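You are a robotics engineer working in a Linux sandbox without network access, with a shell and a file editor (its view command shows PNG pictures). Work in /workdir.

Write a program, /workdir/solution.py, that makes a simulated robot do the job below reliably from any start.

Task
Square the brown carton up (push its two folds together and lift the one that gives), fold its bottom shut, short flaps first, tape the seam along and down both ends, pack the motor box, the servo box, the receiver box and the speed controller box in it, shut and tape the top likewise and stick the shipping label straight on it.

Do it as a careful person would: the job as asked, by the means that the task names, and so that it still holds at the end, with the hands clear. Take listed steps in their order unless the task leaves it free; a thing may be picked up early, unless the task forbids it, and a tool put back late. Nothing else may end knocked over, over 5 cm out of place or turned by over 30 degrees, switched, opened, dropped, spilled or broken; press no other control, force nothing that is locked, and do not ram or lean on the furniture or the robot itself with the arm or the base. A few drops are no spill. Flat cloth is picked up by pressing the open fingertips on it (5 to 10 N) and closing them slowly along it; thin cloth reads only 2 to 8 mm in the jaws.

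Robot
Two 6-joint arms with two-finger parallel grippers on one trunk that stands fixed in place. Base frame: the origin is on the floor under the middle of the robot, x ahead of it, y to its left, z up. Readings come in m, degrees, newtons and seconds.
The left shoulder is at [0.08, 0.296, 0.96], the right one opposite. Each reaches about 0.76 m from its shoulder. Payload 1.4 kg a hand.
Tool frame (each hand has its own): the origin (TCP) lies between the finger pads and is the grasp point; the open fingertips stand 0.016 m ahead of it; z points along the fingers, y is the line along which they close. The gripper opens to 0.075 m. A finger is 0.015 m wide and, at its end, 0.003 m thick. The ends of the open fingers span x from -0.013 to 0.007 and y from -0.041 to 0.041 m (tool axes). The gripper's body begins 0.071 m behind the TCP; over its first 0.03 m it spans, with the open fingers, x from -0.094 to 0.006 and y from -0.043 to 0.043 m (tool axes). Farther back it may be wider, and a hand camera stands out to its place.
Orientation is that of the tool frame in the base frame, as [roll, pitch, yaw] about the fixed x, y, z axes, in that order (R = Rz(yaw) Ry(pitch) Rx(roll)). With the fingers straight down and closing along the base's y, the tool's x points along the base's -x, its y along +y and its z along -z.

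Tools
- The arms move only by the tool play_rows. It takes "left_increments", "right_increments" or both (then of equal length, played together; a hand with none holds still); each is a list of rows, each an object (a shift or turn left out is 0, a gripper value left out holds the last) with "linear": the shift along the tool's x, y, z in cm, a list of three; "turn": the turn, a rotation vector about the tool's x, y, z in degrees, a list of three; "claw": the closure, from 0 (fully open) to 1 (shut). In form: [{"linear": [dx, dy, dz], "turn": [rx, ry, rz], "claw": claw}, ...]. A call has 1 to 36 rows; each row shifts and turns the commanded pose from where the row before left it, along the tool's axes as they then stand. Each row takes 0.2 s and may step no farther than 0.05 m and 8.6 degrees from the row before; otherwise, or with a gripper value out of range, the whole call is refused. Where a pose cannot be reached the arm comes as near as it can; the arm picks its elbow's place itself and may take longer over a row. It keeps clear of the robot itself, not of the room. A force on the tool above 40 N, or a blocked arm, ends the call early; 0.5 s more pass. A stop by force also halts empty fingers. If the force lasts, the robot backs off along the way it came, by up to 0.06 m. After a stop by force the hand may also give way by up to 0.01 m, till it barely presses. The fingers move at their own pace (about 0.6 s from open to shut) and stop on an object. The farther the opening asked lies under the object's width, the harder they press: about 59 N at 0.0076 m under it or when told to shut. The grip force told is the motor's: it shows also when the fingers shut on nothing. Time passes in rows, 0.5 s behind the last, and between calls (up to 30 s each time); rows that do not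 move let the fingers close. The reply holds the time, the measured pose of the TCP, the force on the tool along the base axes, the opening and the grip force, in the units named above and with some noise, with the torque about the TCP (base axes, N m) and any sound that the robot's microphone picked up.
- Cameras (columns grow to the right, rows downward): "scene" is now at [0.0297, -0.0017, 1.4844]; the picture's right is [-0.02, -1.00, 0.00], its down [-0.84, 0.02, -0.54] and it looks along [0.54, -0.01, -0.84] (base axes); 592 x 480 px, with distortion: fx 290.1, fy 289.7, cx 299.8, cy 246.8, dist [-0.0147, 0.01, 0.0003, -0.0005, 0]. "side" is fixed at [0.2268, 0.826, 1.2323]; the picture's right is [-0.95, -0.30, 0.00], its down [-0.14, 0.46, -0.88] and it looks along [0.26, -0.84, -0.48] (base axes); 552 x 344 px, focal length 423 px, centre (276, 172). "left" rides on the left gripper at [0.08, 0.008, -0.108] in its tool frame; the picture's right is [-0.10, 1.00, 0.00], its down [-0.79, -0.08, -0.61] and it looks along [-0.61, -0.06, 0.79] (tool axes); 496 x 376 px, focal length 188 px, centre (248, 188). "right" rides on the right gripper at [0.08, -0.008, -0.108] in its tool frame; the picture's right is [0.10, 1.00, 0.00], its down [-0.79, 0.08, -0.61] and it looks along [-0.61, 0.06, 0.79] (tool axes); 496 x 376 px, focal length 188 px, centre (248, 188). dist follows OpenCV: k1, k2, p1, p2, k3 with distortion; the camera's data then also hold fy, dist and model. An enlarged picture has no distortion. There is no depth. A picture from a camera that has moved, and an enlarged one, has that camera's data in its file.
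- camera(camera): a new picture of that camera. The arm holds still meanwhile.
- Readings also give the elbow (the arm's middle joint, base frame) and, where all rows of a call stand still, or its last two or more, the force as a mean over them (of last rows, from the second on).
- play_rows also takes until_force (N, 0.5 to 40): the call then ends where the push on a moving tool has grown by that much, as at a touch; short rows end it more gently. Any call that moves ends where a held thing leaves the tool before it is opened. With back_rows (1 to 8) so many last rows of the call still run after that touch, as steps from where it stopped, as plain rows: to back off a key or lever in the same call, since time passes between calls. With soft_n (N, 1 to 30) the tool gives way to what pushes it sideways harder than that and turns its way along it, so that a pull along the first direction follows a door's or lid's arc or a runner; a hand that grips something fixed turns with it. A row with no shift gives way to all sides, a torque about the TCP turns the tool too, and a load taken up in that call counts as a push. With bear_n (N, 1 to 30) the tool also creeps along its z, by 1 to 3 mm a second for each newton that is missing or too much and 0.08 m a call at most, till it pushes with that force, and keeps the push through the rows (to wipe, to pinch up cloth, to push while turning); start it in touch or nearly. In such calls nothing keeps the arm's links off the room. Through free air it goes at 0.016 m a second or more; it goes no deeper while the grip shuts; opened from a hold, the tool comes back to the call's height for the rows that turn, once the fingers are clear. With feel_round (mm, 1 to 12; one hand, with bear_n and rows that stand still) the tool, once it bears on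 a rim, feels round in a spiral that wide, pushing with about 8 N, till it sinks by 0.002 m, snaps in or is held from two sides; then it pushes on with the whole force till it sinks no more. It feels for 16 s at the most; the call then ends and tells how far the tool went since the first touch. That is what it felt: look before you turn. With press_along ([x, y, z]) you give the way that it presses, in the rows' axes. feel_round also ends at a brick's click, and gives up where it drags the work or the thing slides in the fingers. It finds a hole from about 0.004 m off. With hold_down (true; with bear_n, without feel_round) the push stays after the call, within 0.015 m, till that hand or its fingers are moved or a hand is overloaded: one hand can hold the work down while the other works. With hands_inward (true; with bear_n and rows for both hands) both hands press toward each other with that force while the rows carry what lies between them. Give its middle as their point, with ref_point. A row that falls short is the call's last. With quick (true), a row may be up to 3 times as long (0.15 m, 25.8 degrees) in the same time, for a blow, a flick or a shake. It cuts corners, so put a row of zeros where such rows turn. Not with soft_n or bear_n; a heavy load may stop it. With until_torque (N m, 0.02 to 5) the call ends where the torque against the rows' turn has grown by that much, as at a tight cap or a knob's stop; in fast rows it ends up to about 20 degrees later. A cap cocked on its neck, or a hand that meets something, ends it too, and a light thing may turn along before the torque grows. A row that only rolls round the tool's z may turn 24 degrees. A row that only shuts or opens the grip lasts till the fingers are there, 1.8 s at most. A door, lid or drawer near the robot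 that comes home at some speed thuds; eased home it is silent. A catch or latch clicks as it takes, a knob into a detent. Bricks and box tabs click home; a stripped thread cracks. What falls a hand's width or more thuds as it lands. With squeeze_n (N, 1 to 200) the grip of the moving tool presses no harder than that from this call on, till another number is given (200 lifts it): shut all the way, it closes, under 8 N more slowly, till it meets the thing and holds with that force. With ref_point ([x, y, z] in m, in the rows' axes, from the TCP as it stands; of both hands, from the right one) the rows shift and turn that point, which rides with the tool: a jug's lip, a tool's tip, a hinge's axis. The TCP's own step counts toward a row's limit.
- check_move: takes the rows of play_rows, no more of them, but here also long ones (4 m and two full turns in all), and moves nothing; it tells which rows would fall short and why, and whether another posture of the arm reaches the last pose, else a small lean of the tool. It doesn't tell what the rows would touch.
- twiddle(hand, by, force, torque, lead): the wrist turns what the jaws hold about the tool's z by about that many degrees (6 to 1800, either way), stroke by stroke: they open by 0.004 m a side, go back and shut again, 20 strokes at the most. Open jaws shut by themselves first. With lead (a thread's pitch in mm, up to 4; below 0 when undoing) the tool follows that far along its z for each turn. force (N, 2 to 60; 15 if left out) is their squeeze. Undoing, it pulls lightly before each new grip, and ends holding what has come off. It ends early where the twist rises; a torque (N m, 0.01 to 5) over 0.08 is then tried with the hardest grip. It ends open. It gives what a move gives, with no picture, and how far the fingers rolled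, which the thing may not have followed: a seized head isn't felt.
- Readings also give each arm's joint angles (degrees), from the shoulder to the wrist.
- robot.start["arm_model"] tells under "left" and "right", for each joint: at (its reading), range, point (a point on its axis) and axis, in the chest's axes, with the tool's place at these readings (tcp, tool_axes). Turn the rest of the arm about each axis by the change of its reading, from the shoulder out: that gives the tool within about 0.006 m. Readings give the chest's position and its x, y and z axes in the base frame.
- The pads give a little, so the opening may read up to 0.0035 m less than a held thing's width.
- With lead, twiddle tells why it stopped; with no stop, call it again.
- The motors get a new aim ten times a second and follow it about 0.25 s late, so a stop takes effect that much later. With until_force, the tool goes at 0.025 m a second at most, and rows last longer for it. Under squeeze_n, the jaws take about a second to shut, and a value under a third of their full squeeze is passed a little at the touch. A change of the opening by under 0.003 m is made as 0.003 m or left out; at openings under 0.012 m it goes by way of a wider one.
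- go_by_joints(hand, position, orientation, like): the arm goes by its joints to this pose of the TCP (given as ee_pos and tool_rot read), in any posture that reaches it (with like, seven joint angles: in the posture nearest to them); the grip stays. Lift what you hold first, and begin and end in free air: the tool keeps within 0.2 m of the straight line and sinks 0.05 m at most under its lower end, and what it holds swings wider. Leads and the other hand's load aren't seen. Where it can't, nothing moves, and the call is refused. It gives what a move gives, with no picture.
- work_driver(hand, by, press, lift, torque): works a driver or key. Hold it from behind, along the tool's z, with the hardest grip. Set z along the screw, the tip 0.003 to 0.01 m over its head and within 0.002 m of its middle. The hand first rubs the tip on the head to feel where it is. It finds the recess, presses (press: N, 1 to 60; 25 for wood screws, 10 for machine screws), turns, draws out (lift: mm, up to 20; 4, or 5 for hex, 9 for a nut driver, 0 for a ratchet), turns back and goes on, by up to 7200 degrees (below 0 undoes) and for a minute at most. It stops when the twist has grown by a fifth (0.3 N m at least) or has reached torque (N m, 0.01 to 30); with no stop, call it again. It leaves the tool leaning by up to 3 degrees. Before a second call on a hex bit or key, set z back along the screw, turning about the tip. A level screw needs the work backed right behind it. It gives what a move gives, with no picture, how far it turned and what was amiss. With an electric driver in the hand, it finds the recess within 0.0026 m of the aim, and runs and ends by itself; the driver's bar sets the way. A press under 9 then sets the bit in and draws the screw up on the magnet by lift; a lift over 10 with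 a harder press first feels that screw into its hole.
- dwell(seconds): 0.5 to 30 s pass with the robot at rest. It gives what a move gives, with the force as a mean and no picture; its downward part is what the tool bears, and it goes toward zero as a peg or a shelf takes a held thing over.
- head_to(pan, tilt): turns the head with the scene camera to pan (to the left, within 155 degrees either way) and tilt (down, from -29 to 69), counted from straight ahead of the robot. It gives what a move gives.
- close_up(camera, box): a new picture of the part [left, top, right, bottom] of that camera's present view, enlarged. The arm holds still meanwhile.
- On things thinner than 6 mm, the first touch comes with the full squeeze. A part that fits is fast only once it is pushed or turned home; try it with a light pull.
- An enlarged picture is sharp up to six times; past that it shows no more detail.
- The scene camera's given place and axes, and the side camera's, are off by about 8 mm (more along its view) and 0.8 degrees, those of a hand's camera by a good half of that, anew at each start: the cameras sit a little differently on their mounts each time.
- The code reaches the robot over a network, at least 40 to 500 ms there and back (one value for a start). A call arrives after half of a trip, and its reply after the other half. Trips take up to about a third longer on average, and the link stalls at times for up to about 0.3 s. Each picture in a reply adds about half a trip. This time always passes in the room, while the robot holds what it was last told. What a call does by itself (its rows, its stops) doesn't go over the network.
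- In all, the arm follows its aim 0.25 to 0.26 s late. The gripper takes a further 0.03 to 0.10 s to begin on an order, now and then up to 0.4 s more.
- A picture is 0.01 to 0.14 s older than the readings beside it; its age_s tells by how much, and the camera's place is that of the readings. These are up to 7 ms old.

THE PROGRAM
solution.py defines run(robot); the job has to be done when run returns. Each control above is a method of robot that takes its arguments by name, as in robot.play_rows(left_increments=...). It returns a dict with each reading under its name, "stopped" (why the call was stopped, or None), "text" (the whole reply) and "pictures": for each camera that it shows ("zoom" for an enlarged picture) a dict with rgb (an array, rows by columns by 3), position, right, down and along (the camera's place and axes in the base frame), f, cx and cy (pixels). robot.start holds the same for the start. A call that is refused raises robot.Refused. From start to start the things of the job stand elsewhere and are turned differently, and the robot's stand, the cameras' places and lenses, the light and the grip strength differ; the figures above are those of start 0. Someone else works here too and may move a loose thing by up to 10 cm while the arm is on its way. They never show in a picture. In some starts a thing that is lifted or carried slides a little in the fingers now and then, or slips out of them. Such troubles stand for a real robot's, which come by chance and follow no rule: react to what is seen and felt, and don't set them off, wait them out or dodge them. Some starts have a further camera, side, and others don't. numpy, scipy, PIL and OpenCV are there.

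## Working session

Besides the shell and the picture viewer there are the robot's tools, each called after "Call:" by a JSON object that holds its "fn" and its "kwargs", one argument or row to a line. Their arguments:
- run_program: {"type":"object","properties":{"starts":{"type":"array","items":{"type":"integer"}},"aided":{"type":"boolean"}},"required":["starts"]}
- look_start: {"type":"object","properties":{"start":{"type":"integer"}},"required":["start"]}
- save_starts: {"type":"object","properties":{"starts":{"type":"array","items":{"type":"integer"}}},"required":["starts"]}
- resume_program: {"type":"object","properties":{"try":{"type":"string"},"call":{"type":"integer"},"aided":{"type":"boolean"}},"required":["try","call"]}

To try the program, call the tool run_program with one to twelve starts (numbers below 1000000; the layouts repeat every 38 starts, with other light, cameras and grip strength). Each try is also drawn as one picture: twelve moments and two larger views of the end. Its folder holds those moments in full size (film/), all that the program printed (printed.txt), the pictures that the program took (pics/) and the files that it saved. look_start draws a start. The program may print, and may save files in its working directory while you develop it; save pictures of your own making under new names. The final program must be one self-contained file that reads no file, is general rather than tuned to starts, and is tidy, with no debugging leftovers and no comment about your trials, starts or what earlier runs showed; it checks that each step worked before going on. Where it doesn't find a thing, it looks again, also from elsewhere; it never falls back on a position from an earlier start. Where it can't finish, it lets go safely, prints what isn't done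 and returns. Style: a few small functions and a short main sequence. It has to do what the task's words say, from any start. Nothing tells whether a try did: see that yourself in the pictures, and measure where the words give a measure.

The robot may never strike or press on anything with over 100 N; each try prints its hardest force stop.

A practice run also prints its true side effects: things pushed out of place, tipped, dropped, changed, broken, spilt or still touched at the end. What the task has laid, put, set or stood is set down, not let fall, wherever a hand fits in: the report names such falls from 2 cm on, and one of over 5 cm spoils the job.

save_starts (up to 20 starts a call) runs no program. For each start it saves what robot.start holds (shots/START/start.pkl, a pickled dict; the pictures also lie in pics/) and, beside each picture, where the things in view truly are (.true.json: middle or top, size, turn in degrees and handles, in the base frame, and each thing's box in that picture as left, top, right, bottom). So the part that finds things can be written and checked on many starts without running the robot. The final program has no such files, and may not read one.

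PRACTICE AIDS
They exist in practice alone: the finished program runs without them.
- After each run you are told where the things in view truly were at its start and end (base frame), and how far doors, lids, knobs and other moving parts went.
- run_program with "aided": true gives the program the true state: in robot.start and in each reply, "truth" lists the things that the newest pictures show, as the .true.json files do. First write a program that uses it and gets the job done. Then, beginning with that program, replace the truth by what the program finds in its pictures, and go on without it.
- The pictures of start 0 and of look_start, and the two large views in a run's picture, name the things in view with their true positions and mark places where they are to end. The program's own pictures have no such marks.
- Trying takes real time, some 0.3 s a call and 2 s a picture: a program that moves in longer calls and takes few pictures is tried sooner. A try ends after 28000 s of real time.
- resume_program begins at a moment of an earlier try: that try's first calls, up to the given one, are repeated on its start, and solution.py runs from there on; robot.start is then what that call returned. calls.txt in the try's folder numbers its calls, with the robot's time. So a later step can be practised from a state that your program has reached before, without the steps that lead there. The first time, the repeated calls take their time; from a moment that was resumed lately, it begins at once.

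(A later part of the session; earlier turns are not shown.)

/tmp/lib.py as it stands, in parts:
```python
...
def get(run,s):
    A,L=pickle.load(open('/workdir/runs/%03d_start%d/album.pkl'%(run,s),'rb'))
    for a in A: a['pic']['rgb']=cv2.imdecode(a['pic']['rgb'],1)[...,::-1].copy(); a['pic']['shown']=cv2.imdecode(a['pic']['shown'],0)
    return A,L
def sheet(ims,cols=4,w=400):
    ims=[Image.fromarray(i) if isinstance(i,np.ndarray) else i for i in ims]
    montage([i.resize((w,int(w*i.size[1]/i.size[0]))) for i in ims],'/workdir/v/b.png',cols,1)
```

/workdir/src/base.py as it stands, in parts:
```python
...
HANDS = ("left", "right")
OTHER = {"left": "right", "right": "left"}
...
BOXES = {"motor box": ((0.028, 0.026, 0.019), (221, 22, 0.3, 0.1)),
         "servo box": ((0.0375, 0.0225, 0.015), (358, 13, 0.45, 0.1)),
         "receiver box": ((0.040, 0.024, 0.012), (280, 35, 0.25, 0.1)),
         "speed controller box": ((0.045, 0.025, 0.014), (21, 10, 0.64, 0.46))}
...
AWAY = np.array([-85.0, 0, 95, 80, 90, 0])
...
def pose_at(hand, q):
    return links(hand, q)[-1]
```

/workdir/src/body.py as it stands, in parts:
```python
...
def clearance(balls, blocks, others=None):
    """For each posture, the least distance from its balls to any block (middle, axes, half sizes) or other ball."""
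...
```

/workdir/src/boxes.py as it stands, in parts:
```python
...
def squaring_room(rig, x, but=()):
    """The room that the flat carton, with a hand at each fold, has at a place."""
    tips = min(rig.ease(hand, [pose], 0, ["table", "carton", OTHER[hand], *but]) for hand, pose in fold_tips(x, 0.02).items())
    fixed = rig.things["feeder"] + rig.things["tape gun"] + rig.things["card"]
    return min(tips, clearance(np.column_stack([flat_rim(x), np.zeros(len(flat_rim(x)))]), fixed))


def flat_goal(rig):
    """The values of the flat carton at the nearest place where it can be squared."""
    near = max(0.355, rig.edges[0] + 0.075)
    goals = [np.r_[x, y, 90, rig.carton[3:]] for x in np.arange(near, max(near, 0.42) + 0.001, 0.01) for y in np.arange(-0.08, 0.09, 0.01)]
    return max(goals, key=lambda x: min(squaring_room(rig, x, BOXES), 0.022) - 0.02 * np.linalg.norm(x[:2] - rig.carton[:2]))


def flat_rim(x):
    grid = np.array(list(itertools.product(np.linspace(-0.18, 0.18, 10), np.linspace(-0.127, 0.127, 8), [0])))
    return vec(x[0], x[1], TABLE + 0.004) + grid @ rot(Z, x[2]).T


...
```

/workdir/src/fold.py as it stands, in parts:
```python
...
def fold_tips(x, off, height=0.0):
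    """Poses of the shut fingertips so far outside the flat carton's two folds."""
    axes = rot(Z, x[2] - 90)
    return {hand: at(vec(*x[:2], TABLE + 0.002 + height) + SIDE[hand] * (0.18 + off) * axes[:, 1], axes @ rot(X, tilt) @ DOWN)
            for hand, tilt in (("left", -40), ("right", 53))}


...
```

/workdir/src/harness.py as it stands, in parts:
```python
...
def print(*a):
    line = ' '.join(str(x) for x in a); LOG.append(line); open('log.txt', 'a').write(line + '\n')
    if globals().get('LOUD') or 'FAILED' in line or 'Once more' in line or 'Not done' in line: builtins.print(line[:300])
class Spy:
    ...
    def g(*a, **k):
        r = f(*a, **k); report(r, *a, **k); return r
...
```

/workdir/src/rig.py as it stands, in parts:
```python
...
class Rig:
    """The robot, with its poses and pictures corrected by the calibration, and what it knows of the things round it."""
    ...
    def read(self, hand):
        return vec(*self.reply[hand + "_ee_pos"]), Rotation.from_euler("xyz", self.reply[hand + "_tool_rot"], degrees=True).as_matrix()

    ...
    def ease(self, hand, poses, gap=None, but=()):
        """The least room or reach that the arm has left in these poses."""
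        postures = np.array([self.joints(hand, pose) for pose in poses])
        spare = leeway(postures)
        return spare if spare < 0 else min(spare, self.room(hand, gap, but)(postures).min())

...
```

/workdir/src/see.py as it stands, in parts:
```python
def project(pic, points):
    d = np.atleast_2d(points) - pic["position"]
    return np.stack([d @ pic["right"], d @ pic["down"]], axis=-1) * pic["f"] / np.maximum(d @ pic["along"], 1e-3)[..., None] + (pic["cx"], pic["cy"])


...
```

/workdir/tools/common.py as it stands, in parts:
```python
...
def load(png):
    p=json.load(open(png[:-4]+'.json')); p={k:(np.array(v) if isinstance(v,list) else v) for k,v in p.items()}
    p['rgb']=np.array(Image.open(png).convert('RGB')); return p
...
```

Call:
{"fn": "run_program", "kwargs": {
  "starts": [0,1,2,3,5,7],
  "aided": true
}}

```text
start 0: the program ran to its end; ended at 1195 s after 446 calls; force stops 0; side effects: none; picture: runs/109_start0/film.png
truly, at the start (base frame, m): brown carton middle [0.41, 0.22, 0.722], turned -4.0 degrees; motor box middle [0.406, 0.032, 0.739], turned -177.0 degrees; brown carton inside top [0.407, 0.175, 0.798], turned -4.0 degrees; servo box middle [0.434, -0.137, 0.735], turned -73.0 degrees; receiver box middle [0.612, -0.155, 0.732], turned -17.0 degrees; speed controller box middle [0.387, -0.302, 0.734], turned 140.0 degrees; shipping label middle [0.557, 0.403, 0.795], turned -95.0 degrees; brown carton left wall middle [0.38, 0.222, 0.728], turned to 2.0 degrees (shut 90.0, open 0.0); brown carton left top flap middle [0.387, 0.307, 0.728], turned to 0.0 degrees (shut 90.0, open 0.0); brown carton left bottom flap middle [0.374, 0.137, 0.728], turned to 0.0 degrees (shut 90.0, open 0.0); hexacopter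 third motor middle [0.462, -0.669, 1.048], turned to -0.0 degrees (shut 0.0, open 360.0); brown carton front top flap middle [0.417, 0.308, 0.722], turned to 0.0 degrees (shut 90.0, open 0.0); brown carton front bottom flap middle [0.404, 0.131, 0.722], turned to 0.0 degrees (shut 90.0, open 0.0); brown carton back wall middle [0.56, 0.208, 0.731], turned to 178.0 degrees (shut 90.0, open 0.0); brown carton back top flap middle [0.567, 0.297, 0.731], turned to 0.0 degrees (shut 90.0, open 0.0); brown carton back bottom flap middle [0.553, 0.12, 0.731], turned to 0.0 degrees (shut 90.0, open 0.0)
truly, at the end (base frame, m): brown carton middle [0.406, 0.11, 0.846], turned -144.0 degrees; motor box middle [0.334, -0.363, 0.739], turned 166.0 degrees; brown carton inside top [0.452, 0.049, 0.891], turned -144.0 degrees; servo box middle [0.422, -0.393, 0.735], turned 16.0 degrees; receiver box middle [0.612, -0.155, 0.732], turned -17.0 degrees; speed controller box middle [0.387, -0.302, 0.734], turned 140.0 degrees; shipping label middle [0.557, 0.403, 0.795], turned -95.0 degrees; brown carton left bottom flap middle [0.508, 0.09, 0.893], turned to 90.0 degrees (shut 90.0, open 0.0); brown carton left wall middle [0.539, 0.113, 0.846], turned to 91.0 degrees (shut 90.0, open 0.0); brown carton front bottom flap middle [0.429, 0.08, 0.897], turned to 90.3 degrees (shut 90.0, open 0.0); brown carton back bottom flap middle [0.477, 0.019, 0.897], turned to 90.3 degrees (shut 90.0, open 0.0); brown carton left top flap middle [0.539, 0.113, 0.762], turned to 0.2 degrees (shut 90.0, open 0.0); brown carton back wall middle [0.5, -0.011, 0.846], turned to 89.0 degrees (shut 90.0, open 0.0); brown carton right bottom flap middle [0.397, 0.009, 0.893], turned to 90.0 degrees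 (shut 90.0, open 0.0); brown carton front top flap middle [0.406, 0.11, 0.758], turned to 0.2 degrees (shut 90.0, open 0.0); carton leaflet middle [0.792, 0.179, 0.853], turned -84.0 degrees
truly, parts that move: brown carton left wall turns from 90 (shut) to 0 (open) degrees: 2 at the start, 2 to 135 on the way, 91 at the end; brown carton left top flap turns from 90 (shut) to 0 (open) degrees: 0 at the start, 0 to 0.4 on the way, 0.2 at the end; brown carton left bottom flap turns from 90 (shut) to 0 (open) degrees: 0 at the start, 0 to 145.3 on the way, 90 at the end; hexacopter third motor turns from 0 (shut) to 360 (open) degrees: -0 at the start, -0 to -0 on the way, -0 at the end; brown carton front top flap turns from 90 (shut) to 0 (open) degrees: 0 at the start, -6.5 to 1.5 on the way, 0.2 at the end; brown carton front bottom flap turns from 90 (shut) to 0 (open) degrees: 0 at the start, 0 to 90.3 on the way, 90.3 at the end; brown carton back wall turns from 90 (shut) to 0 (open) degrees: 178 at the start, 45 to 178 on the way, 89 at the end; brown carton back top flap turns from 90 (shut) to 0 (open) degrees: 0 at the start, 0 to 9 on the way, 0.8 at the end
Once more, since the long flaps do not fold.
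Once more, since the long flaps do not fold.
FAILED in tape_seam call 446 File "solution.py", line 1925, in run | File "solution.py", line 1685, in tape_seam | File "solution.py", line 946, in persist | raise Trouble(what) | <run_path>.Trouble: the tape does not hold

start 1: the program ran to its end; ended at 1882 s after 702 calls; force stops 0; side effects: none; picture: runs/109_start1/film.png
truly, at the start (base frame, m): brown carton middle [0.482, 0.095, 0.722], turned -60.0 degrees; motor box middle [0.394, -0.186, 0.739], turned 21.0 degrees; brown carton inside top [0.443, 0.072, 0.798], turned -60.0 degrees; servo box middle [0.595, -0.183, 0.735], turned 65.0 degrees; receiver box middle [0.707, -0.149, 0.732], turned 125.0 degrees; speed controller box middle [0.504, -0.313, 0.734], turned 29.0 degrees; shipping label middle [0.672, 0.355, 0.795], turned -110.0 degrees; hexacopter third motor middle [0.562, -0.719, 1.048], turned to -0.0 degrees (shut 0.0, open 360.0); red tape gun middle [0.561, 0.572, 0.749], turned 22.0 degrees
truly, at the end (base frame, m): brown carton middle [0.508, 0.001, 0.772], turned -139.0 degrees; motor box middle [0.465, 0.025, 0.745], turned 42.0 degrees; brown carton inside top [0.457, 0.059, 0.728], turned -139.0 degrees; servo box middle [0.523, 0.075, 0.742], turned 42.0 degrees; receiver box middle [0.401, 0.052, 0.739], turned -138.0 degrees; speed controller box middle [0.478, 0.117, 0.741], turned 44.0 degrees; shipping label middle [0.436, 0.067, 0.825], turned -50.0 degrees
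truly, parts that move: hexacopter third motor turns from 0 (shut) to 360 (open) degrees: -0 at the start, -0 to -0 on the way, -0 at the end; brown carton left wall turns from 90 (shut) to 0 (open) degrees: 2 at the start, 2 to 135 on the way, 89.7 at the end; brown carton left top flap turns from 90 (shut) to 0 (open) degrees: 0 at the start, -104.9 to 136.3 on the way, 90 at the end; brown carton left bottom flap turns from 90 (shut) to 0 (open) degrees: 0 at the start, 0 to 143 on the way, 89.7 at the end; brown carton front top flap turns from 90 (shut) to 0 (open) degrees: 0 at the start, -23.8 to 90.3 on the way, 90.2 at the end; brown carton front bottom flap turns from 90 (shut) to 0 (open) degrees: 0 at the start, 0 to 90.3 on the way, 90 at the end; brown carton back wall turns from 90 (shut) to 0 (open) degrees: 178 at the start, 45 to 178 on the way, 90.3 at the end; brown carton back top flap turns from 90 (shut) to 0 (open) degrees: 0 at the start, -22.8 to 90.3 on the way, 90.3 at the end
Once more, since the receiver box is not in the fingers.

start 2: the program ran to its end; ended at 462 s after 216 calls; force stops 0; side effects: none; picture: runs/109_start2/film.png
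truly, at the start (base frame, m): motor box middle [0.435, -0.269, 0.739], turned -161.0 degrees; brown carton inside top [0.406, 0.05, 0.798], turned -83.0 degrees; servo box middle [0.303, -0.261, 0.735], turned -160.0 degrees; receiver box middle [0.531, -0.375, 0.732], turned 16.0 degrees; speed controller box middle [0.544, -0.277, 0.734], turned -4.0 degrees; shipping label middle [0.514, 0.271, 0.795], turned -90.0 degrees; brown carton left bottom flap middle [0.362, 0.074, 0.728], turned to 0.0 degrees (shut 90.0, open 0.0); brown carton front bottom flap middle [0.362, 0.044, 0.722], turned to 0.0 degrees (shut 90.0, open 0.0); brown carton left wall middle [0.446, 0.085, 0.728], turned to 2.0 degrees (shut 90.0, open 0.0); brown carton left top flap middle [0.53, 0.095, 0.728], turned to 0.0 degrees (shut 90.0, open 0.0); brown carton back bottom flap middle [0.38, -0.105, 0.731], turned to 0.0 degrees (shut 90.0, open 0.0); brown carton front top flap middle [0.538, 0.066, 0.722], turned to 0.0 degrees (shut 90.0, open 0.0); brown carton back wall middle [0.468, -0.094, 0.731], turned to 178.0 degrees (shut 90.0, open 0.0); label feeder middle [0.54, 0.271, 0.757], turned -90.0 degrees; brown carton right bottom flap middle [0.388, -0.134, 0.724], turned to -0.0 degrees (shut 90.0, open 0.0); brown carton right wall middle [0.472, -0.124, 0.724], turned to 2.0 degrees (shut 90.0, open 0.0)
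truly, at the end (base frame, m): brown carton middle [0.365, 0.073, 0.722], turned -90.0 degrees; motor box middle [0.368, -0.376, 0.739], turned 166.0 degrees; brown carton inside top [0.321, 0.072, 0.798], turned -90.0 degrees; servo box middle [0.293, -0.406, 0.735], turned 126.0 degrees; receiver box middle [0.531, -0.375, 0.732], turned 16.0 degrees; speed controller box middle [0.544, -0.277, 0.734], turned -4.0 degrees; shipping label middle [0.514, 0.271, 0.795], turned -90.0 degrees
truly, parts that move: brown carton left bottom flap turns from 90 (shut) to 0 (open) degrees: 0 at the start, 0 to 0 on the way, 0 at the end; brown carton front bottom flap turns from 90 (shut) to 0 (open) degrees: 0 at the start, 0 to 0.1 on the way, 0.1 at the end; brown carton left wall turns from 90 (shut) to 0 (open) degrees: 2 at the start, 2 to 2 on the way, 2 at the end; brown carton left top flap turns from 90 (shut) to 0 (open) degrees: 0 at the start, 0 to 0 on the way, 0 at the end; brown carton back bottom flap turns from 90 (shut) to 0 (open) degrees: 0 at the start, 0 to 0 on the way, 0 at the end; brown carton front top flap turns from 90 (shut) to 0 (open) degrees: 0 at the start, 0 to 0 on the way, 0 at the end; brown carton back wall turns from 90 (shut) to 0 (open) degrees: 178 at the start, 178 to 178 on the way, 178 at the end; brown carton right bottom flap turns from 90 (shut) to 0 (open) degrees: -0 at the start, -0 to 0.1 on the way, 0.1 at the end
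FAILED in lay_straight call 216 File "solution.py", line 1925, in run | File "solution.py", line 1181, in lay_straight | File "solution.py", line 946, in persist | raise Trouble(what) | <run_path>.Trouble: the flat carton does not come to lie straight

start 3: the program ran to its end; ended at 1807 s after 714 calls; force stops 0; side effects: none; picture: runs/109_start3/film.png
truly, at the start (base frame, m): brown carton middle [0.387, 0.126, 0.722], turned -92.0 degrees; motor box middle [0.471, -0.307, 0.739], turned 123.0 degrees; brown carton inside top [0.342, 0.127, 0.798], turned -92.0 degrees; servo box middle [0.343, -0.164, 0.735], turned 8.0 degrees; receiver box middle [0.608, -0.124, 0.732], turned 57.0 degrees; speed controller box middle [0.339, -0.407, 0.734], turned -52.0 degrees; shipping label middle [0.576, 0.314, 0.795], turned -93.0 degrees; brown carton left bottom flap middle [0.303, 0.159, 0.728], turned to 0.0 degrees (shut 90.0, open 0.0); brown carton left wall middle [0.388, 0.156, 0.728], turned to 2.0 degrees (shut 90.0, open 0.0); brown carton front bottom flap middle [0.298, 0.129, 0.722], turned to 0.0 degrees (shut 90.0, open 0.0); brown carton left top flap middle [0.473, 0.153, 0.728], turned to 0.0 degrees (shut 90.0, open 0.0); brown carton front top flap middle [0.476, 0.122, 0.722], turned to 0.0 degrees (shut 90.0, open 0.0); hexacopter third motor middle [0.462, -0.769, 1.048], turned to -0.0 degrees (shut 0.0, open 360.0); brown carton back bottom flap middle [0.292, -0.021, 0.731], turned to 0.0 degrees (shut 90.0, open 0.0); brown carton back wall middle [0.381, -0.024, 0.731], turned to 178.0 degrees (shut 90.0, open 0.0); brown carton back top flap middle [0.47, -0.027, 0.731], turned to 0.0 degrees (shut 90.0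, open 0.0)
truly, at the end (base frame, m): brown carton middle [0.493, 0.015, 0.772], turned -144.0 degrees; motor box middle [0.453, 0.045, 0.745], turned -145.0 degrees; brown carton inside top [0.448, 0.077, 0.728], turned -144.0 degrees; servo box middle [0.518, 0.086, 0.742], turned 35.0 degrees; receiver box middle [0.391, 0.074, 0.739], turned 37.0 degrees; speed controller box middle [0.472, 0.131, 0.741], turned 39.0 degrees; shipping label middle [0.428, 0.094, 0.825], turned -54.0 degrees; hexacopter third motor middle [0.462, -0.769, 1.048], turned to -0.0 degrees (shut 0.0, open 360.0)
truly, parts that move: brown carton left bottom flap turns from 90 (shut) to 0 (open) degrees: 0 at the start, 0 to 143.9 on the way, 89.7 at the end; brown carton left wall turns from 90 (shut) to 0 (open) degrees: 2 at the start, 2 to 135 on the way, 89.7 at the end; brown carton front bottom flap turns from 90 (shut) to 0 (open) degrees: 0 at the start, 0 to 90.3 on the way, 90 at the end; brown carton left top flap turns from 90 (shut) to 0 (open) degrees: 0 at the start, -104.8 to 136.8 on the way, 90 at the end; brown carton front top flap turns from 90 (shut) to 0 (open) degrees: 0 at the start, -23.4 to 90.3 on the way, 90.2 at the end; hexacopter third motor turns from 0 (shut) to 360 (open) degrees: -0 at the start, -0 to -0 on the way, -0 at the end; brown carton back bottom flap turns from 90 (shut) to 0 (open) degrees: 0 at the start, 0 to 90.3 on the way, 90 at the end; brown carton back wall turns from 90 (shut) to 0 (open) degrees: 178 at the start, 45 to 178 on the way, 90.3 at the end
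Once more, since the long flaps do not fold.
Once more, since the servo box is not in the fingers.

start 5: the program ran to its end; ended at 1803 s after 729 calls; force stops 0; side effects: none; picture: runs/109_start5/film.png
truly, at the start (base frame, m): brown carton middle [0.375, 0.185, 0.722], turned -90.0 degrees; motor box middle [0.511, -0.213, 0.739], turned -2.0 degrees; brown carton inside top [0.33, 0.185, 0.798], turned -90.0 degrees; servo box middle [0.253, -0.158, 0.735], turned 134.0 degrees; receiver box middle [0.382, -0.158, 0.732], turned 101.0 degrees; speed controller box middle [0.446, -0.342, 0.734], turned 11.0 degrees; shipping label middle [0.51, 0.38, 0.795], turned -90.0 degrees; brown carton back bottom flap middle [0.286, 0.035, 0.731], turned to 0.0 degrees (shut 90.0, open 0.0); brown carton back wall middle [0.375, 0.035, 0.731], turned to 178.0 degrees (shut 90.0, open 0.0); brown carton left bottom flap middle [0.29, 0.215, 0.728], turned to 0.0 degrees (shut 90.0, open 0.0); brown carton front bottom flap middle [0.286, 0.185, 0.722], turned to 0.0 degrees (shut 90.0, open 0.0); brown carton back top flap middle [0.464, 0.035, 0.731], turned to 0.0 degrees (shut 90.0, open 0.0); brown carton left wall middle [0.375, 0.215, 0.728], turned to 2.0 degrees (shut 90.0, open 0.0); brown carton left top flap middle [0.46, 0.215, 0.728], turned to 0.0 degrees (shut 90.0, open 0.0); brown carton front top flap middle [0.464, 0.185, 0.722], turned to 0.0 degrees (shut 90.0, open 0.0); label feeder middle [0.536, 0.38, 0.757], turned -90.0 degrees
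truly, at the end (base frame, m): brown carton middle [0.492, 0.02, 0.772], turned -143.0 degrees; motor box middle [0.455, 0.045, 0.745], turned 37.0 degrees; brown carton inside top [0.446, 0.082, 0.728], turned -143.0 degrees; servo box middle [0.504, 0.091, 0.742], turned -143.0 degrees; receiver box middle [0.387, 0.078, 0.739], turned -144.0 degrees; speed controller box middle [0.464, 0.136, 0.741], turned 35.0 degrees; shipping label middle [0.417, 0.096, 0.825], turned -51.0 degrees; hexacopter third motor middle [0.412, -0.719, 1.048], turned to -0.0 degrees (shut 0.0, open 360.0); red tape gun middle [0.409, 0.534, 0.749], turned 9.0 degrees
truly, parts that move: brown carton back bottom flap turns from 90 (shut) to 0 (open) degrees: 0 at the start, -1.4 to 90.3 on the way, 90 at the end; brown carton back wall turns from 90 (shut) to 0 (open) degrees: 178 at the start, 45 to 178 on the way, 89.3 at the end; brown carton left bottom flap turns from 90 (shut) to 0 (open) degrees: 0 at the start, 0 to 149.4 on the way, 89.7 at the end; brown carton front bottom flap turns from 90 (shut) to 0 (open) degrees: 0 at the start, -1.5 to 90.4 on the way, 90 at the end; brown carton back top flap turns from 90 (shut) to 0 (open) degrees: 0 at the start, -22.9 to 90.3 on the way, 90.3 at the end; brown carton left wall turns from 90 (shut) to 0 (open) degrees: 2 at the start, 2 to 135 on the way, 90.7 at the end; brown carton left top flap turns from 90 (shut) to 0 (open) degrees: 0 at the start, -108.3 to 140.5 on the way, 90 at the end; brown carton front top flap turns from 90 (shut) to 0 (open) degrees: 0 at the start, -29.7 to 90.3 on the way, 90.2 at the end

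start 7: the program ran to its end; ended at 565 s after 228 calls; force stops 0; side effects: none; picture: runs/109_start7/film.png
truly, at the start (base frame, m): brown carton middle [0.526, -0.014, 0.722], turned -93.0 degrees; motor box middle [0.565, -0.395, 0.739], turned 45.0 degrees; brown carton inside top [0.482, -0.011, 0.798], turned -93.0 degrees; servo box middle [0.381, -0.485, 0.735], turned 108.0 degrees; receiver box middle [0.318, -0.225, 0.732], turned 52.0 degrees; speed controller box middle [0.431, -0.322, 0.734], turned 73.0 degrees; shipping label middle [0.52, 0.274, 0.795], turned -93.0 degrees; brown carton back bottom flap middle [0.43, -0.159, 0.731], turned to 0.0 degrees (shut 90.0, open 0.0); brown carton right wall middle [0.518, -0.194, 0.724], turned to 2.0 degrees (shut 90.0, open 0.0); brown carton back wall middle [0.519, -0.163, 0.731], turned to 178.0 degrees (shut 90.0, open 0.0); red tape gun middle [0.527, 0.456, 0.749], turned 16.0 degrees; brown carton right top flap middle [0.602, -0.198, 0.724], turned to -0.0 degrees (shut 90.0, open 0.0); label feeder middle [0.546, 0.273, 0.757], turned -93.0 degrees; brown carton back top flap middle [0.608, -0.168, 0.731], turned to 0.0 degrees (shut 90.0, open 0.0); brown carton front bottom flap middle [0.438, -0.009, 0.722], turned to 0.0 degrees (shut 90.0, open 0.0); brown carton left bottom flap middle [0.443, 0.021, 0.728], turned to 0.0 degrees (shut 90.0, open 0.0)
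truly, at the end (base frame, m): brown carton middle [0.365, 0.091, 0.722], turned -91.0 degrees; motor box middle [0.565, -0.395, 0.739], turned 45.0 degrees; brown carton inside top [0.32, 0.092, 0.798], turned -91.0 degrees; servo box middle [0.381, -0.485, 0.735], turned 108.0 degrees; receiver box middle [0.338, -0.364, 0.732], turned -73.0 degrees; speed controller box middle [0.428, -0.378, 0.734], turned -72.0 degrees; shipping label middle [0.52, 0.274, 0.795], turned -93.0 degrees
truly, parts that move: brown carton back bottom flap turns from 90 (shut) to 0 (open) degrees: 0 at the start, 0 to 0 on the way, 0 at the end; brown carton right wall turns from 90 (shut) to 0 (open) degrees: 2 at the start, 2 to 2 on the way, 2 at the end; brown carton back wall turns from 90 (shut) to 0 (open) degrees: 178 at the start, 178 to 178 on the way, 178 at the end; brown carton right top flap turns from 90 (shut) to 0 (open) degrees: -0 at the start, -0 to -0 on the way, 0 at the end; brown carton back top flap turns from 90 (shut) to 0 (open) degrees: 0 at the start, 0 to 0 on the way, 0 at the end; brown carton front bottom flap turns from 90 (shut) to 0 (open) degrees: 0 at the start, 0 to 0.2 on the way, 0.2 at the end; brown carton left bottom flap turns from 90 (shut) to 0 (open) degrees: 0 at the start, 0 to 0 on the way, 0 at the end; brown carton left wall turns from 90 (shut) to 0 (open) degrees: 2 at the start, 2 to 2 on the way, 2 at the end
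Once more, since the receiver box has been moved.
FAILED in lay_straight call 228 File "solution.py", line 1925, in run | File "solution.py", line 1181, in lay_straight | File "solution.py", line 946, in persist | raise Trouble(what) | <run_path>.Trouble: the flat carton does not come to lie straight
```

```bash
cd /workdir; for s in 2 7; do echo "--- $s"; tail -n 22 runs/109_start$s/log.txt | cut -c1-170; done; echo "--- 0"; grep -v "roller" runs/109_start0/log.txt | tail -n 42 | cut -c1-170
```

```text
--- 2
== 1 calibrate done: call 123, clock 215, cpu 29
   #126 note receiver box [ 0.5281 -0.3699  0.732 ] [-3.  5.  0.] 1
   #130 note receiver box [ 0.528 -0.37   0.732] [-3.  5.  0.] 1
   #145 note motor box [ 0.366 -0.376  0.739] [ -68. -108.  -59.] -33
   #149 note receiver box [ 0.528 -0.37   0.732] [-3.  5.  0.] 1
   #150 note speed controller box [ 0.5404 -0.2735  0.734 ] [-4.  4.  0.] 0
   #153 note receiver box [ 0.528 -0.37   0.732] [-3.  5.  0.] 1
   #154 note speed controller box [ 0.5403 -0.2732  0.734 ] [-4.  4.  0.] 0
   #168 note servo box [ 0.291 -0.406  0.735] [ -11. -145.  -60.] -75
   #172 note receiver box [ 0.528 -0.37   0.732] [-3.  5.  0.] 1
   #173 note speed controller box [ 0.5403 -0.2732  0.734 ] [-4.  4.  0.] 0
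== 2 clear_table done: call 173, clock 288, cpu 8
FAILED in lay_straight call 216 File "solution.py", line 1925, in run | File "solution.py", line 1181, in lay_straight | File "solution.py", line 946, in persist | raise 
--- 7
== 1 calibrate done: call 123, clock 250, cpu 26
   #124 note motor box [ 0.5597 -0.3936  0.739 ] [-5.  1.  0.] 2
   #128 note motor box [ 0.5597 -0.3936  0.739 ] [-5.  1.  0.] 2
Once more, since the receiver box has been moved.
   #136 note motor box [ 0.5597 -0.3936  0.739 ] [-5.  1.  0.] 2
   #140 note motor box [ 0.5597 -0.3936  0.739 ] [-5.  1.  0.] 2
   #157 note receiver box [ 0.336 -0.365  0.732] [  18. -242.  -58.] 53
   #159 note motor box [ 0.5597 -0.3936  0.739 ] [-5.  1.  0.] 2
   #163 note motor box [ 0.5597 -0.3936  0.739 ] [-5.  1.  0.] 2
   #180 note speed controller box [ 0.426 -0.38   0.734] [ -3. -58. -60.] 34
   #182 note motor box [ 0.5597 -0.3936  0.739 ] [-5.  1.  0.] 2
== 2 clear_table done: call 185, clock 370, cpu 10
FAILED in lay_straight call 228 File "solution.py", line 1925, in run | File "solution.py", line 1181, in lay_straight | File "solution.py", line 946, in persist | raise 
--- 0
== 8 fold_long_flaps done: call 275, clock 643, cpu 12
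   #276 carton r90 429 76 36 92 |  s0.18 err -2 -2 1 0 ?
   #278 carton r90 429 76 36 92 |  s0.18 err -2 -2 1 0 ?
   #279 carton r90 429 76 36 92 | 57 54 s0.18 err -2 -2 1 0 ?
   #280 note tape gun [0.3374 0.4724 0.749 ] [-2. -9.  0.] 0
   #282 handle 5 11 0 ('err', '2 -3 0', -0.5)
   #288 gun in hand 66 -20 9
   #292 gun in hand 66 -20 9
   #292 carton r90 433 68 35 92 |  s0.11 err -2 -2 1 0 1 flaps 90 90 90 90 ? ? ? 0
   #297 tape_seam heard: rip
   #298 tape_seam heard: rip, rip
   #299 tape_seam heard: rip
   #301 tape_seam heard: rip
   #303 tape_seam heard: rip, rip
   #304 tape_seam heard: rip, rip, rip
   #305 gun in hand 66 -20 7
   #305 carton r90 431 70 35 92 |  s0.10 err -3 -1 1 0 1 flaps 90 90 90 90 ? 3 ? ?
   #308 tape_seam heard: rip
   #309 tape_seam heard: rip
   #318 tape_seam heard: snap
   #327 note tape gun [0.338  0.4795 0.749 ] [-152.  370. -311.] 62
   #329 carton r90 440 75 35 90 |  s0.11 err 0 0 1 0 ?
   #333 bare 3 of 3
   #335 carton r90 440 75 35 90 |  s0.12 err -1 0 1 0 ?
   #344 carton r90 424 79 37 90 |  s0.10 err 0 -1 1 0 ?
   #345 carton r90 424 79 37 90 | 33 60 s0.16 err 0 -1 1 0 ?
   #358 carton r90 434 68 37 90 | 27 66 s0.17 err 0 -1 1 0 ?
   #371 carton r90 443 58 38 90 | 21 63 s0.14 err -1 0 1 1 ?
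   #385 carton r90 452 48 38 90 | 24 63 s0.17 err -1 0 1 0 ?
Once more, since the long flaps do not fold.
   #386 carton r90 452 48 38 90 |  s0.17 err -1 0 1 0 ?
   #390 bare 3 of 3
   #392 carton r90 452 48 38 90 |  s0.17 err -1 0 1 0 ?
   #401 carton r90 424 79 36 90 |  s0.10 err -1 -1 1 0 ?
   #402 carton r90 424 79 36 90 | 30 60 s0.17 err -1 -1 1 0 ?
   #415 carton r90 432 70 36 90 | 24 60 s0.15 err -1 0 1 0 ?
   #428 carton r90 442 60 37 90 | 27 57 s0.14 err -1 0 1 0 ?
   #441 carton r90 451 48 36 90 | 24 63 s0.17 err -1 0 1 0 ?
Once more, since the long flaps do not fold.
   #442 carton r90 451 48 37 90 |  s0.17 err -1 0 1 1 ?
   #446 bare 3 of 3
FAILED in tape_seam call 446 File "solution.py", line 1925, in run | File "solution.py", line 1685, in tape_seam | File "solution.py", line 946, in persist | raise Troubl
```

View /workdir/runs/109_start1/film.png

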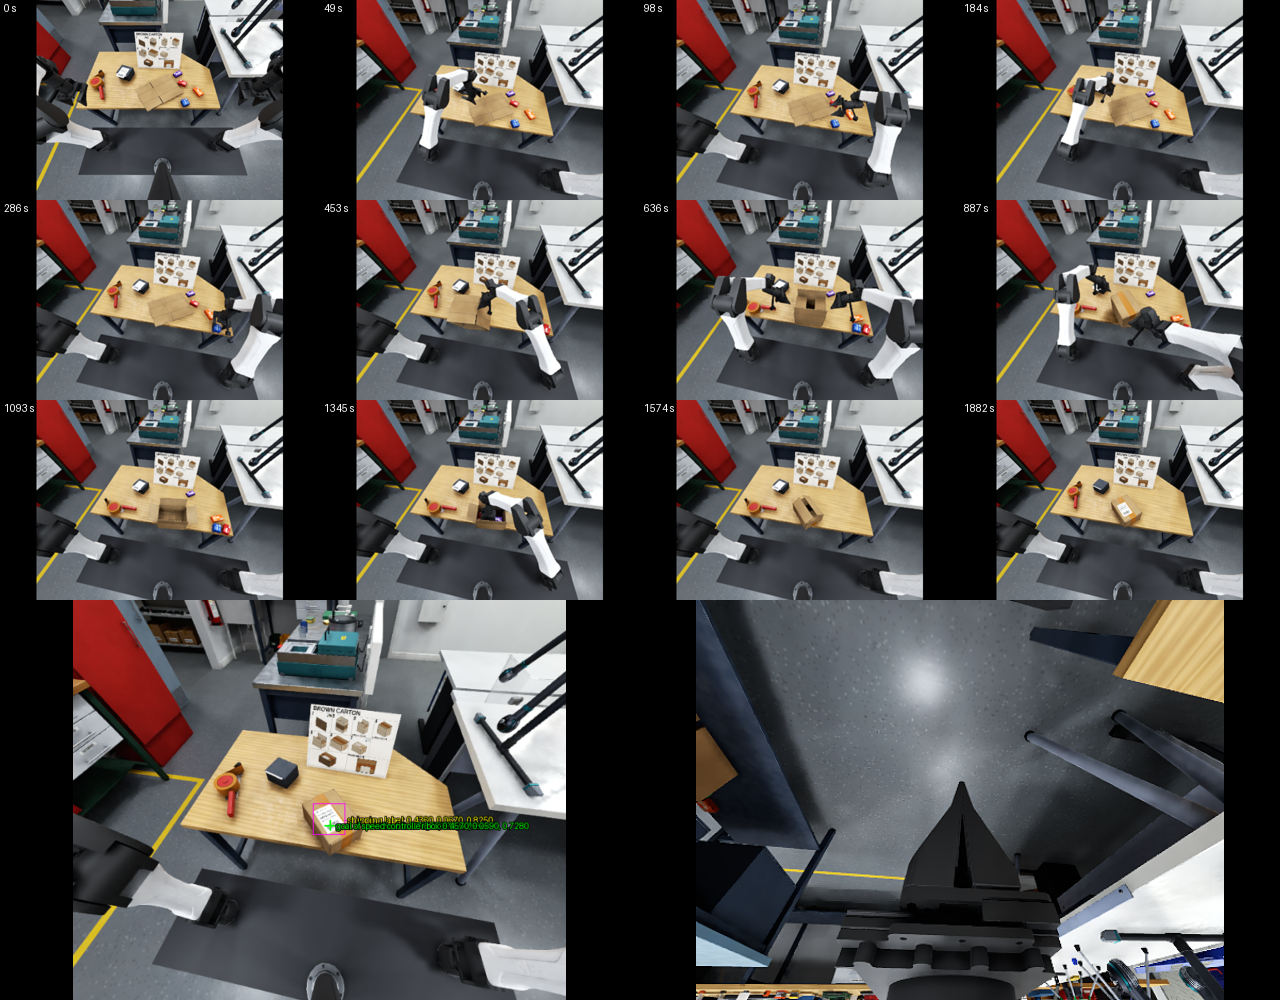

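```bash
cd /workdir; cat /tmp/lib.py; grep "roller" runs/109_start0/log.txt | cut -c1-110 | head -n 26; cat > /tmp/a.py <<'E'
exec(open('/tmp/lib.py').read())
ims=[]
for s in (0,1,3,5):
    A,L=get(109,s)
    for a in A:
        if 'line' in a and len(a['line'])==3:
            im=a['pic']['rgb'].copy()
            for u in project(a['pic'],a['line']): cv2.circle(im,np.int32(u).tolist(),2,(0,255,0),-1)
            cv2.putText(im,'%d #%d'%(s,a['call']),(5,25),0,0.9,(0,0,255),2); ims.append(im)
print(len(ims)); sheet(ims[:1]+ims[3:],4,330)
E
python3 /tmp/a.py
```

```text
exec(open('/workdir/tools/common.py').read())
def get(run,s):
    A,L=pickle.load(open('/workdir/runs/%03d_start%d/album.pkl'%(run,s),'rb'))
    for a in A: a['pic']['rgb']=cv2.imdecode(a['pic']['rgb'],1)[...,::-1].copy(); a['pic']['shown']=cv2.imdecode(a['pic']['shown'],0)
    return A,L
def sheet(ims,cols=4,w=400):
    ims=[Image.fromarray(i) if isinstance(i,np.ndarray) else i for i in ims]
    montage([i.resize((w,int(w*i.size[1]/i.size[0]))) for i in ims],'/workdir/v/b.png',cols,1)
   #296 roller (-0.14, -0.04, -8) at -138 -1 -43 al -8 shift 0 1 gap 22
   #297 roller (-0.116, -0.04, -8, 5) at -114 1 -43 al -8 shift 0 0 gap 22
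   #298 roller (-0.092, 0.024, -6) at -82 0 22 al -7 shift 6 0 gap 22
   #299 roller (-0.088, 0.012, -6, 0, 2) at -79 3 13 al -7 shift 6 -2 gap 22
   #300 roller (-0.085, 0.012, -6, 0, 8) at -79 -1 10 al -6 shift 6 -2 gap 22
   #301 roller (-0.063, 0.012, -2, 0, 8) at -61 0 10 al -2 shift 6 -2 gap 22
   #303 roller (-0.005, 0.012, 8, 0, 8) at -4 -1 9 al 9 shift 6 -1 gap 22
   #304 roller (0.055, 0.012, 25, 0, 8) at 56 -3 8 al 26 shift 6 1 gap 22
   #308 roller (0.085, 0.012, 47, 0, 2) at 94 2 9 al 46 shift 6 -1 gap 22
   #309 roller (0.112, -0.012900410668701158, 49) at 98 -5 7 al 54 shift 6 3 gap 22
   #310 roller (0.11800000000000001, -0.012900410668701158, 49) at 101 -3 7 al 54 shift 6 5 gap 22
   #311 roller (0.12400000000000001, -0.012900410668701158, 49) at 106 -1 7 al 54 shift 6 5 gap 22
   #312 roller (0.13, -0.012900410668701158, 49) at 123 2 -2 al 51 shift 6 4 gap 22
   #313 roller (0.136, -0.012900410668701158, 49) at 144 5 -16 al 48 shift 6 1 gap 22
   #315 roller (0.12, -0.012, 52, -5) at 129 -3 -11 al 54 shift 20 3 gap 22
   #316 roller (0.12, -0.061, 55, -5) at 129 -1 -57 al 57 shift 20 4 gap 22
   #317 roller (0.12, -0.061, 45, -5) at 128 -2 -61 al 48 shift 20 5 gap 22
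   #318 roller (0.12, -0.061, 35, -5) at 129 0 -61 al 37 shift 20 5 gap 22
   #319 roller (0.145, -0.055, 38) at 169 6 -57 al 37 shift 20 1 gap 22
9
```

View /workdir/v/b.png

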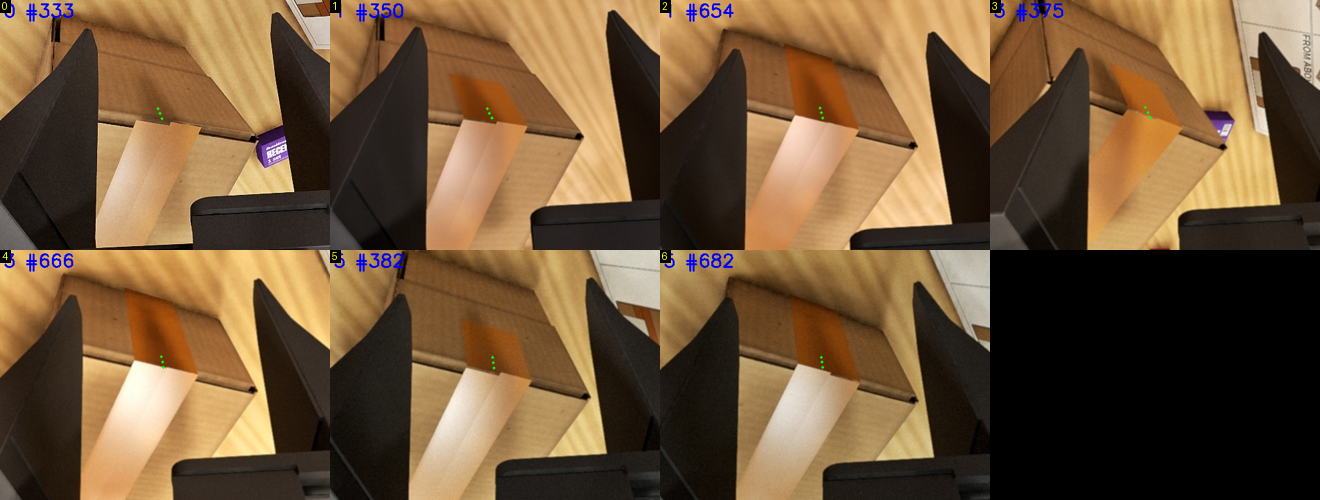

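```bash
cd /workdir; for s in 1 3 5; do echo "--- $s"; grep -E "roller|heard|carton r" runs/109_start$s/log.txt | awk '/roller \(0.085/{p=1} p{print} /roller \(0.145/{p=0}' | sed -E 's/([0-9]\.[0-9]{3})[0-9]+/\1/g; s/ gap.*//; s/tape_seam //; s/roller //' | cut -c4-90; done; grep -E "#30[7-9]|#31" runs/109_start0/log.txt | grep heard
```

```text
--- 1
#326 (0.085, 0.012, 47, 0, 2) at 97 6 10 al 46 shift 6 2
#327 heard: rip
#327 (0.112, -0.011, 49) at 102 -2 8 al 53 shift 6 3
#328 (0.118, -0.011, 49) at 104 -2 8 al 54 shift 6 4
#329 (0.124, -0.011, 49) at 110 0 8 al 53 shift 6 4
#330 (0.13, -0.011, 49) at 135 3 -9 al 49 shift 6 2
#332 heard: rip
#332 (0.12, -0.012, 52, -5) at 126 0 -9 al 53 shift 11 2
#333 heard: rip
#333 (0.12, -0.061, 55, -5) at 125 -1 -54 al 56 shift 11 3
#334 (0.12, -0.061, 45, -5) at 125 -2 -58 al 46 shift 11 4
#335 heard: snap
#335 (0.12, -0.061, 35, -5) at 127 0 -58 al 36 shift 11 4
#336 (0.145, -0.055, 38) at 160 3 -53 al 37 shift 11 1
#632 (0.085, 0.012, 47, 0, 2) at 96 6 11 al 45 shift 5 1
#633 heard: rip
#633 (0.112, -0.011, 49) at 100 0 9 al 52 shift 5 1
#634 (0.118, -0.011, 49) at 103 -1 9 al 53 shift 5 2
#635 (0.124, -0.011, 49) at 107 -1 9 al 53 shift 5 3
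#636 (0.13, -0.011, 49) at 128 2 -3 al 49 shift 5 1
#638 heard: rip
#638 (0.12, -0.012, 52, -5) at 124 2 -10 al 51 shift 4 0
#639 heard: rip, snap, rip
#639 (0.12, -0.061, 55, -5) at 124 2 -60 al 54 shift 4 -1
#640 (0.145, -0.055, 38) at 148 0 -51 al 37 shift 4 -1
--- 3
#298 (0.085, 0.012, 47, 0, 2) at 92 5 10 al 46 shift 4 3
#299 heard: rip
#299 (0.112, -0.012, 49) at 96 -3 8 al 54 shift 4 5
#300 (0.118, -0.012, 49) at 98 -2 8 al 54 shift 4 6
#301 (0.124, -0.012, 49) at 103 -2 8 al 54 shift 4 8
#302 (0.13, -0.012, 49) at 109 0 8 al 54 shift 4 8
#303 (0.136, -0.012, 49) at 136 5 -10 al 49 shift 4 5
#305 heard: rip
#305 (0.12, -0.012, 52, -5) at 131 2 -11 al 52 shift 12 3
#306 heard: rip
#306 (0.12, -0.061, 55, -5) at 130 0 -61 al 55 shift 12 3
#307 (0.12, -0.061, 45, -5) at 128 -2 -63 al 45 shift 12 4
#308 heard: snap
#308 (0.12, -0.061, 35, -5) at 131 0 -59 al 36 shift 12 4
#309 (0.145, -0.055, 38) at 159 3 -56 al 37 shift 12 3
#643 (0.085, 0.012, 47, 0, 2) at 93 4 11 al 46 shift 4 2
#644 heard: rip
#644 (0.112, -0.011, 49) at 97 -3 9 al 53 shift 4 5
#645 (0.118, -0.011, 49) at 101 -2 9 al 54 shift 4 6
#646 (0.124, -0.011, 49) at 107 -2 8 al 54 shift 4 7
#647 (0.13, -0.011, 49) at 111 -1 9 al 54 shift 4 8
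#648 (0.136, -0.011, 49) at 138 3 -9 al 49 shift 4 6
#650 heard: rip
#650 (0.12, -0.012, 52, -5) at 130 1 -10 al 53 shift 14 5
#651 heard: rip, snap, rip
#651 (0.12, -0.061, 55, -5) at 131 2 -59 al 56 shift 14 3
#652 (0.145, -0.055, 38) at 161 3 -54 al 37 shift 14 1
--- 5
#357 (0.085, 0.012, 47, 0, 2) at 94 4 9 al 46 shift 9 2
#358 heard: rip
#358 (0.112, -0.012, 49) at 100 -3 7 al 54 shift 9 4
#359 (0.118, -0.012, 49) at 103 -3 7 al 55 shift 9 6
#360 (0.124, -0.012, 49) at 108 -1 7 al 55 shift 9 7
#361 (0.13, -0.012, 49) at 115 0 7 al 55 shift 9 7
#362 (0.136, -0.012, 49) at 145 5 -15 al 49 shift 9 3
#364 heard: rip
#364 (0.12, -0.012, 52, -5) at 134 -2 -12 al 53 shift 21 4
#365 heard: rip
#365 (0.12, -0.061, 55, -5) at 134 0 -60 al 56 shift 21 4
#366 (0.12, -0.061, 45, -5) at 133 -2 -63 al 46 shift 21 6
#367 heard: snap
#367 (0.12, -0.061, 35, -5) at 134 1 -59 al 37 shift 21 5
#368 (0.145, -0.055, 38) at 168 3 -58 al 37 shift 21 3
#659 (0.085, 0.012, 47, 0, 2) at 95 4 8 al 46 shift 8 1
#660 heard: rip
#660 (0.112, -0.014, 49) at 99 -3 6 al 54 shift 8 3
#661 heard: rip
#661 (0.118, -0.014, 49) at 101 -3 6 al 55 shift 8 5
#662 (0.124, -0.014, 49) at 108 -1 6 al 54 shift 8 6
#663 (0.13, -0.014, 49) at 114 0 6 al 54 shift 8 6
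#664 (0.136, -0.014, 49) at 133 3 -6 al 51 shift 8 4
#666 heard: rip
#666 (0.12, -0.012, 52, -5) at 130 2 -17 al 51 shift 9 2
#667 heard: rip, snap, rip
#667 (0.12, -0.061, 55, -5) at 130 1 -65 al 54 shift 9 2
#668 (0.145, -0.055, 38) at 154 0 -56 al 37 shift 9 2
   #308 tape_seam heard: rip
   #309 tape_seam heard: rip
   #318 tape_seam heard: snap
```

```bash
cd /workdir; cat tools/common.py | head -n 30; cat > /tmp/a.py <<'E'
exec(open('/tmp/lib.py').read())
import types
def rig_of(run,s,k):
    snap=pickle.load(open('/workdir/runs/%03d_start%d/snap%02d.pkl'%(run,s,k),'rb'))
    rig=Rig.__new__(Rig); rig.__dict__.update(snap['rig'])
    rep={}
    for h in HANDS:
        p,R=pose_at(h,AWAY); rep[h+'_ee_pos']=p; rep[h+'_tool_rot']=Rotation.from_matrix(R).as_euler('xyz',degrees=True); rep[h+'_finger_gap']=0
    rig.reply=rep; return rig
for s in (2,7):
    A,L=get(109,s); rig=rig_of(109,s,2); g=flat_goal(rig); print(s,'goal',g[:3],'room',squaring_room(rig,g),squaring_room(rig,g,BOXES), 'edges',rig.edges)
    for a in A:
        if a['tag']=='lay_straight' and 'fit' in a and a['args'][0]<0.1:
            x=a['fit']; print(a['call'],x[:3].round(3),round(squaring_room(rig,x),4),{n:[round(min(rig.ease(h,[p],0,[m for m in list(rig.things)+[OTHER[h]] if m!=n]) for h,p in fold_tips(x,0.02).items()),3)] for n in ('feeder','motor box','servo box','receiver box','speed controller box')}.values(), round(clearance(np.column_stack([flat_rim(x),np.zeros(80)]),rig.things['feeder']),3))
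E
sed -n '/^import types/,/rig.reply=rep/p' /tmp/a.py >> /tmp/lib.py; python3 /tmp/a.py
```

```text
import sys,pickle,json,glob
sys.path.insert(0,'/workdir/tools')
exec(open('/workdir/src/base.py').read()); exec(open('/workdir/src/see.py').read())
from PIL import Image,ImageDraw
from montage import montage
from truth import truth
np.set_printoptions(precision=4,suppress=True,linewidth=200)
def load(png):
    p=json.load(open(png[:-4]+'.json')); p={k:(np.array(v) if isinstance(v,list) else v) for k,v in p.items()}
    p['rgb']=np.array(Image.open(png).convert('RGB')); return p
def start(i): return pickle.load(open(f'/workdir/shots/{i}/start.pkl','rb'))
def ortho(pic,z=0.72,x0=0.1,x1=0.95,y0=-0.65,y1=0.8,res=0.003):
    xs=np.arange(x1,x0,-res); ys=np.arange(y1,y0,-res)
    G=np.stack(np.meshgrid(xs,ys,[z],indexing='ij'),-1).reshape(-1,3)
    uv=project(pic,G).reshape(len(xs),len(ys),2).astype(np.float32)-0.5
    return cv2.remap(pic['rgb'],uv[...,0],uv[...,1],cv2.INTER_CUBIC)
exec(open('/workdir/src/body.py').read())
def Rrpy(a): return Rotation.from_euler('xyz',a,degrees=True).as_matrix()
def draw_balls(im,pic,Bs,col=(0,255,0)):
    uv=project(pic,Bs[:,:3]); z=(Bs[:,:3]-pic['position'])@pic['along']
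    for (u,v),r,zz in zip(uv,Bs[:,3],z):
        if zz>0.03: cv2.circle(im,(int(u),int(v)),int(r*pic['f']/zz),col,1,cv2.LINE_AA)

exec(open('/workdir/src/rig.py').read())
exec(open('/workdir/src/carton.py').read())
def draw(E,panels,scale=1):
    im=cv2.resize(E.pic['rgb'],None,fx=scale,fy=scale); P,_=E.samples(panels,0.004)
    for u,v in project(E.pic,P)*scale: cv2.circle(im,(int(u),int(v)),1,(0,255,0),-1)
    return Image.fromarray(im)
exec(open('/workdir/src/look.py').read())Traceback (most recent call last):
  File "/tmp/a.py", line 11, in <module>
    A,L=get(109,s); rig=rig_of(109,s,2); g=flat_goal(rig); print(s,'goal',g[:3],'room',squaring_room(rig,g),squaring_room(rig,g,BOXES), 'edges',rig.edges)
                                           ^^^^^^^^^
NameError: name 'flat_goal' is not defined
```

```bash
cd /workdir; echo "for f in ('boxes','fold','tape','label'): exec(open('/workdir/src/%s.py'%f).read())" >> /tmp/lib.py; python3 /tmp/a.py
```

```text
2 goal [ 0.355 -0.    90.   ] room 0.0033329719700887217 0.0033329719700887217 edges (0.2560000000000001, -0.5759999999999998, 0.7240000000000013)
174 [ 0.456 -0.018 97.329] -0.0329 dict_values([[-0.033], [0.03], [0.032], [0.019], [-0.011]]) 0.034
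181 [ 0.372 -0.002 92.687] -0.0008 dict_values([[-0.001], [0.038], [0.053], [0.036], [0.016]]) 0.027
188 [ 0.37  -0.002 92.517] 0.0002 dict_values([[0.0], [0.037], [0.053], [0.037], [0.019]]) 0.027
195 [ 0.365 -0.002 90.862] -0.0025 dict_values([[-0.002], [0.033], [0.054], [0.038], [0.032]]) 0.031
202 [ 0.365 -0.002 90.862] -0.0025 dict_values([[-0.002], [0.033], [0.054], [0.038], [0.032]]) 0.031
209 [ 0.364 -0.002 90.668] -0.0027 dict_values([[-0.003], [0.033], [0.055], [0.039], [0.033]]) 0.031
216 [ 0.364 -0.002 90.546] -0.0032 dict_values([[-0.003], [0.032], [0.055], [0.039], [0.034]]) 0.031
7 goal [ 0.355  0.02  90.   ] room 0.009721586761514255 0.009721586761514255 edges (0.2560000000000001, -0.5799999999999998, 0.6160000000000012)
186 [ 0.521 -0.09  87.433] -0.0143 dict_values([[-0.006], [-0.014], [0.012], [0.012], [0.012]]) 0.118
193 [ 0.364  0.012 90.132] 0.0007 dict_values([[0.001], [0.063], [0.093], [0.031], [0.027]]) 0.018
200 [ 0.362  0.013 88.989] -0.0028 dict_values([[-0.003], [0.068], [0.087], [0.027], [0.026]]) 0.02
207 [ 0.362  0.014 88.746] -0.0032 dict_values([[-0.003], [0.07], [0.085], [0.027], [0.026]]) 0.02
214 [ 0.362  0.013 88.794] -0.003 dict_values([[-0.003], [0.07], [0.085], [0.026], [0.026]]) 0.02
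221 [ 0.362  0.014 88.794] -0.0029 dict_values([[-0.003], [0.07], [0.085], [0.027], [0.027]]) 0.019
228 [ 0.362  0.014 88.502] -0.0043 dict_values([[-0.004], [0.071], [0.083], [0.026], [0.026]]) 0.02
```

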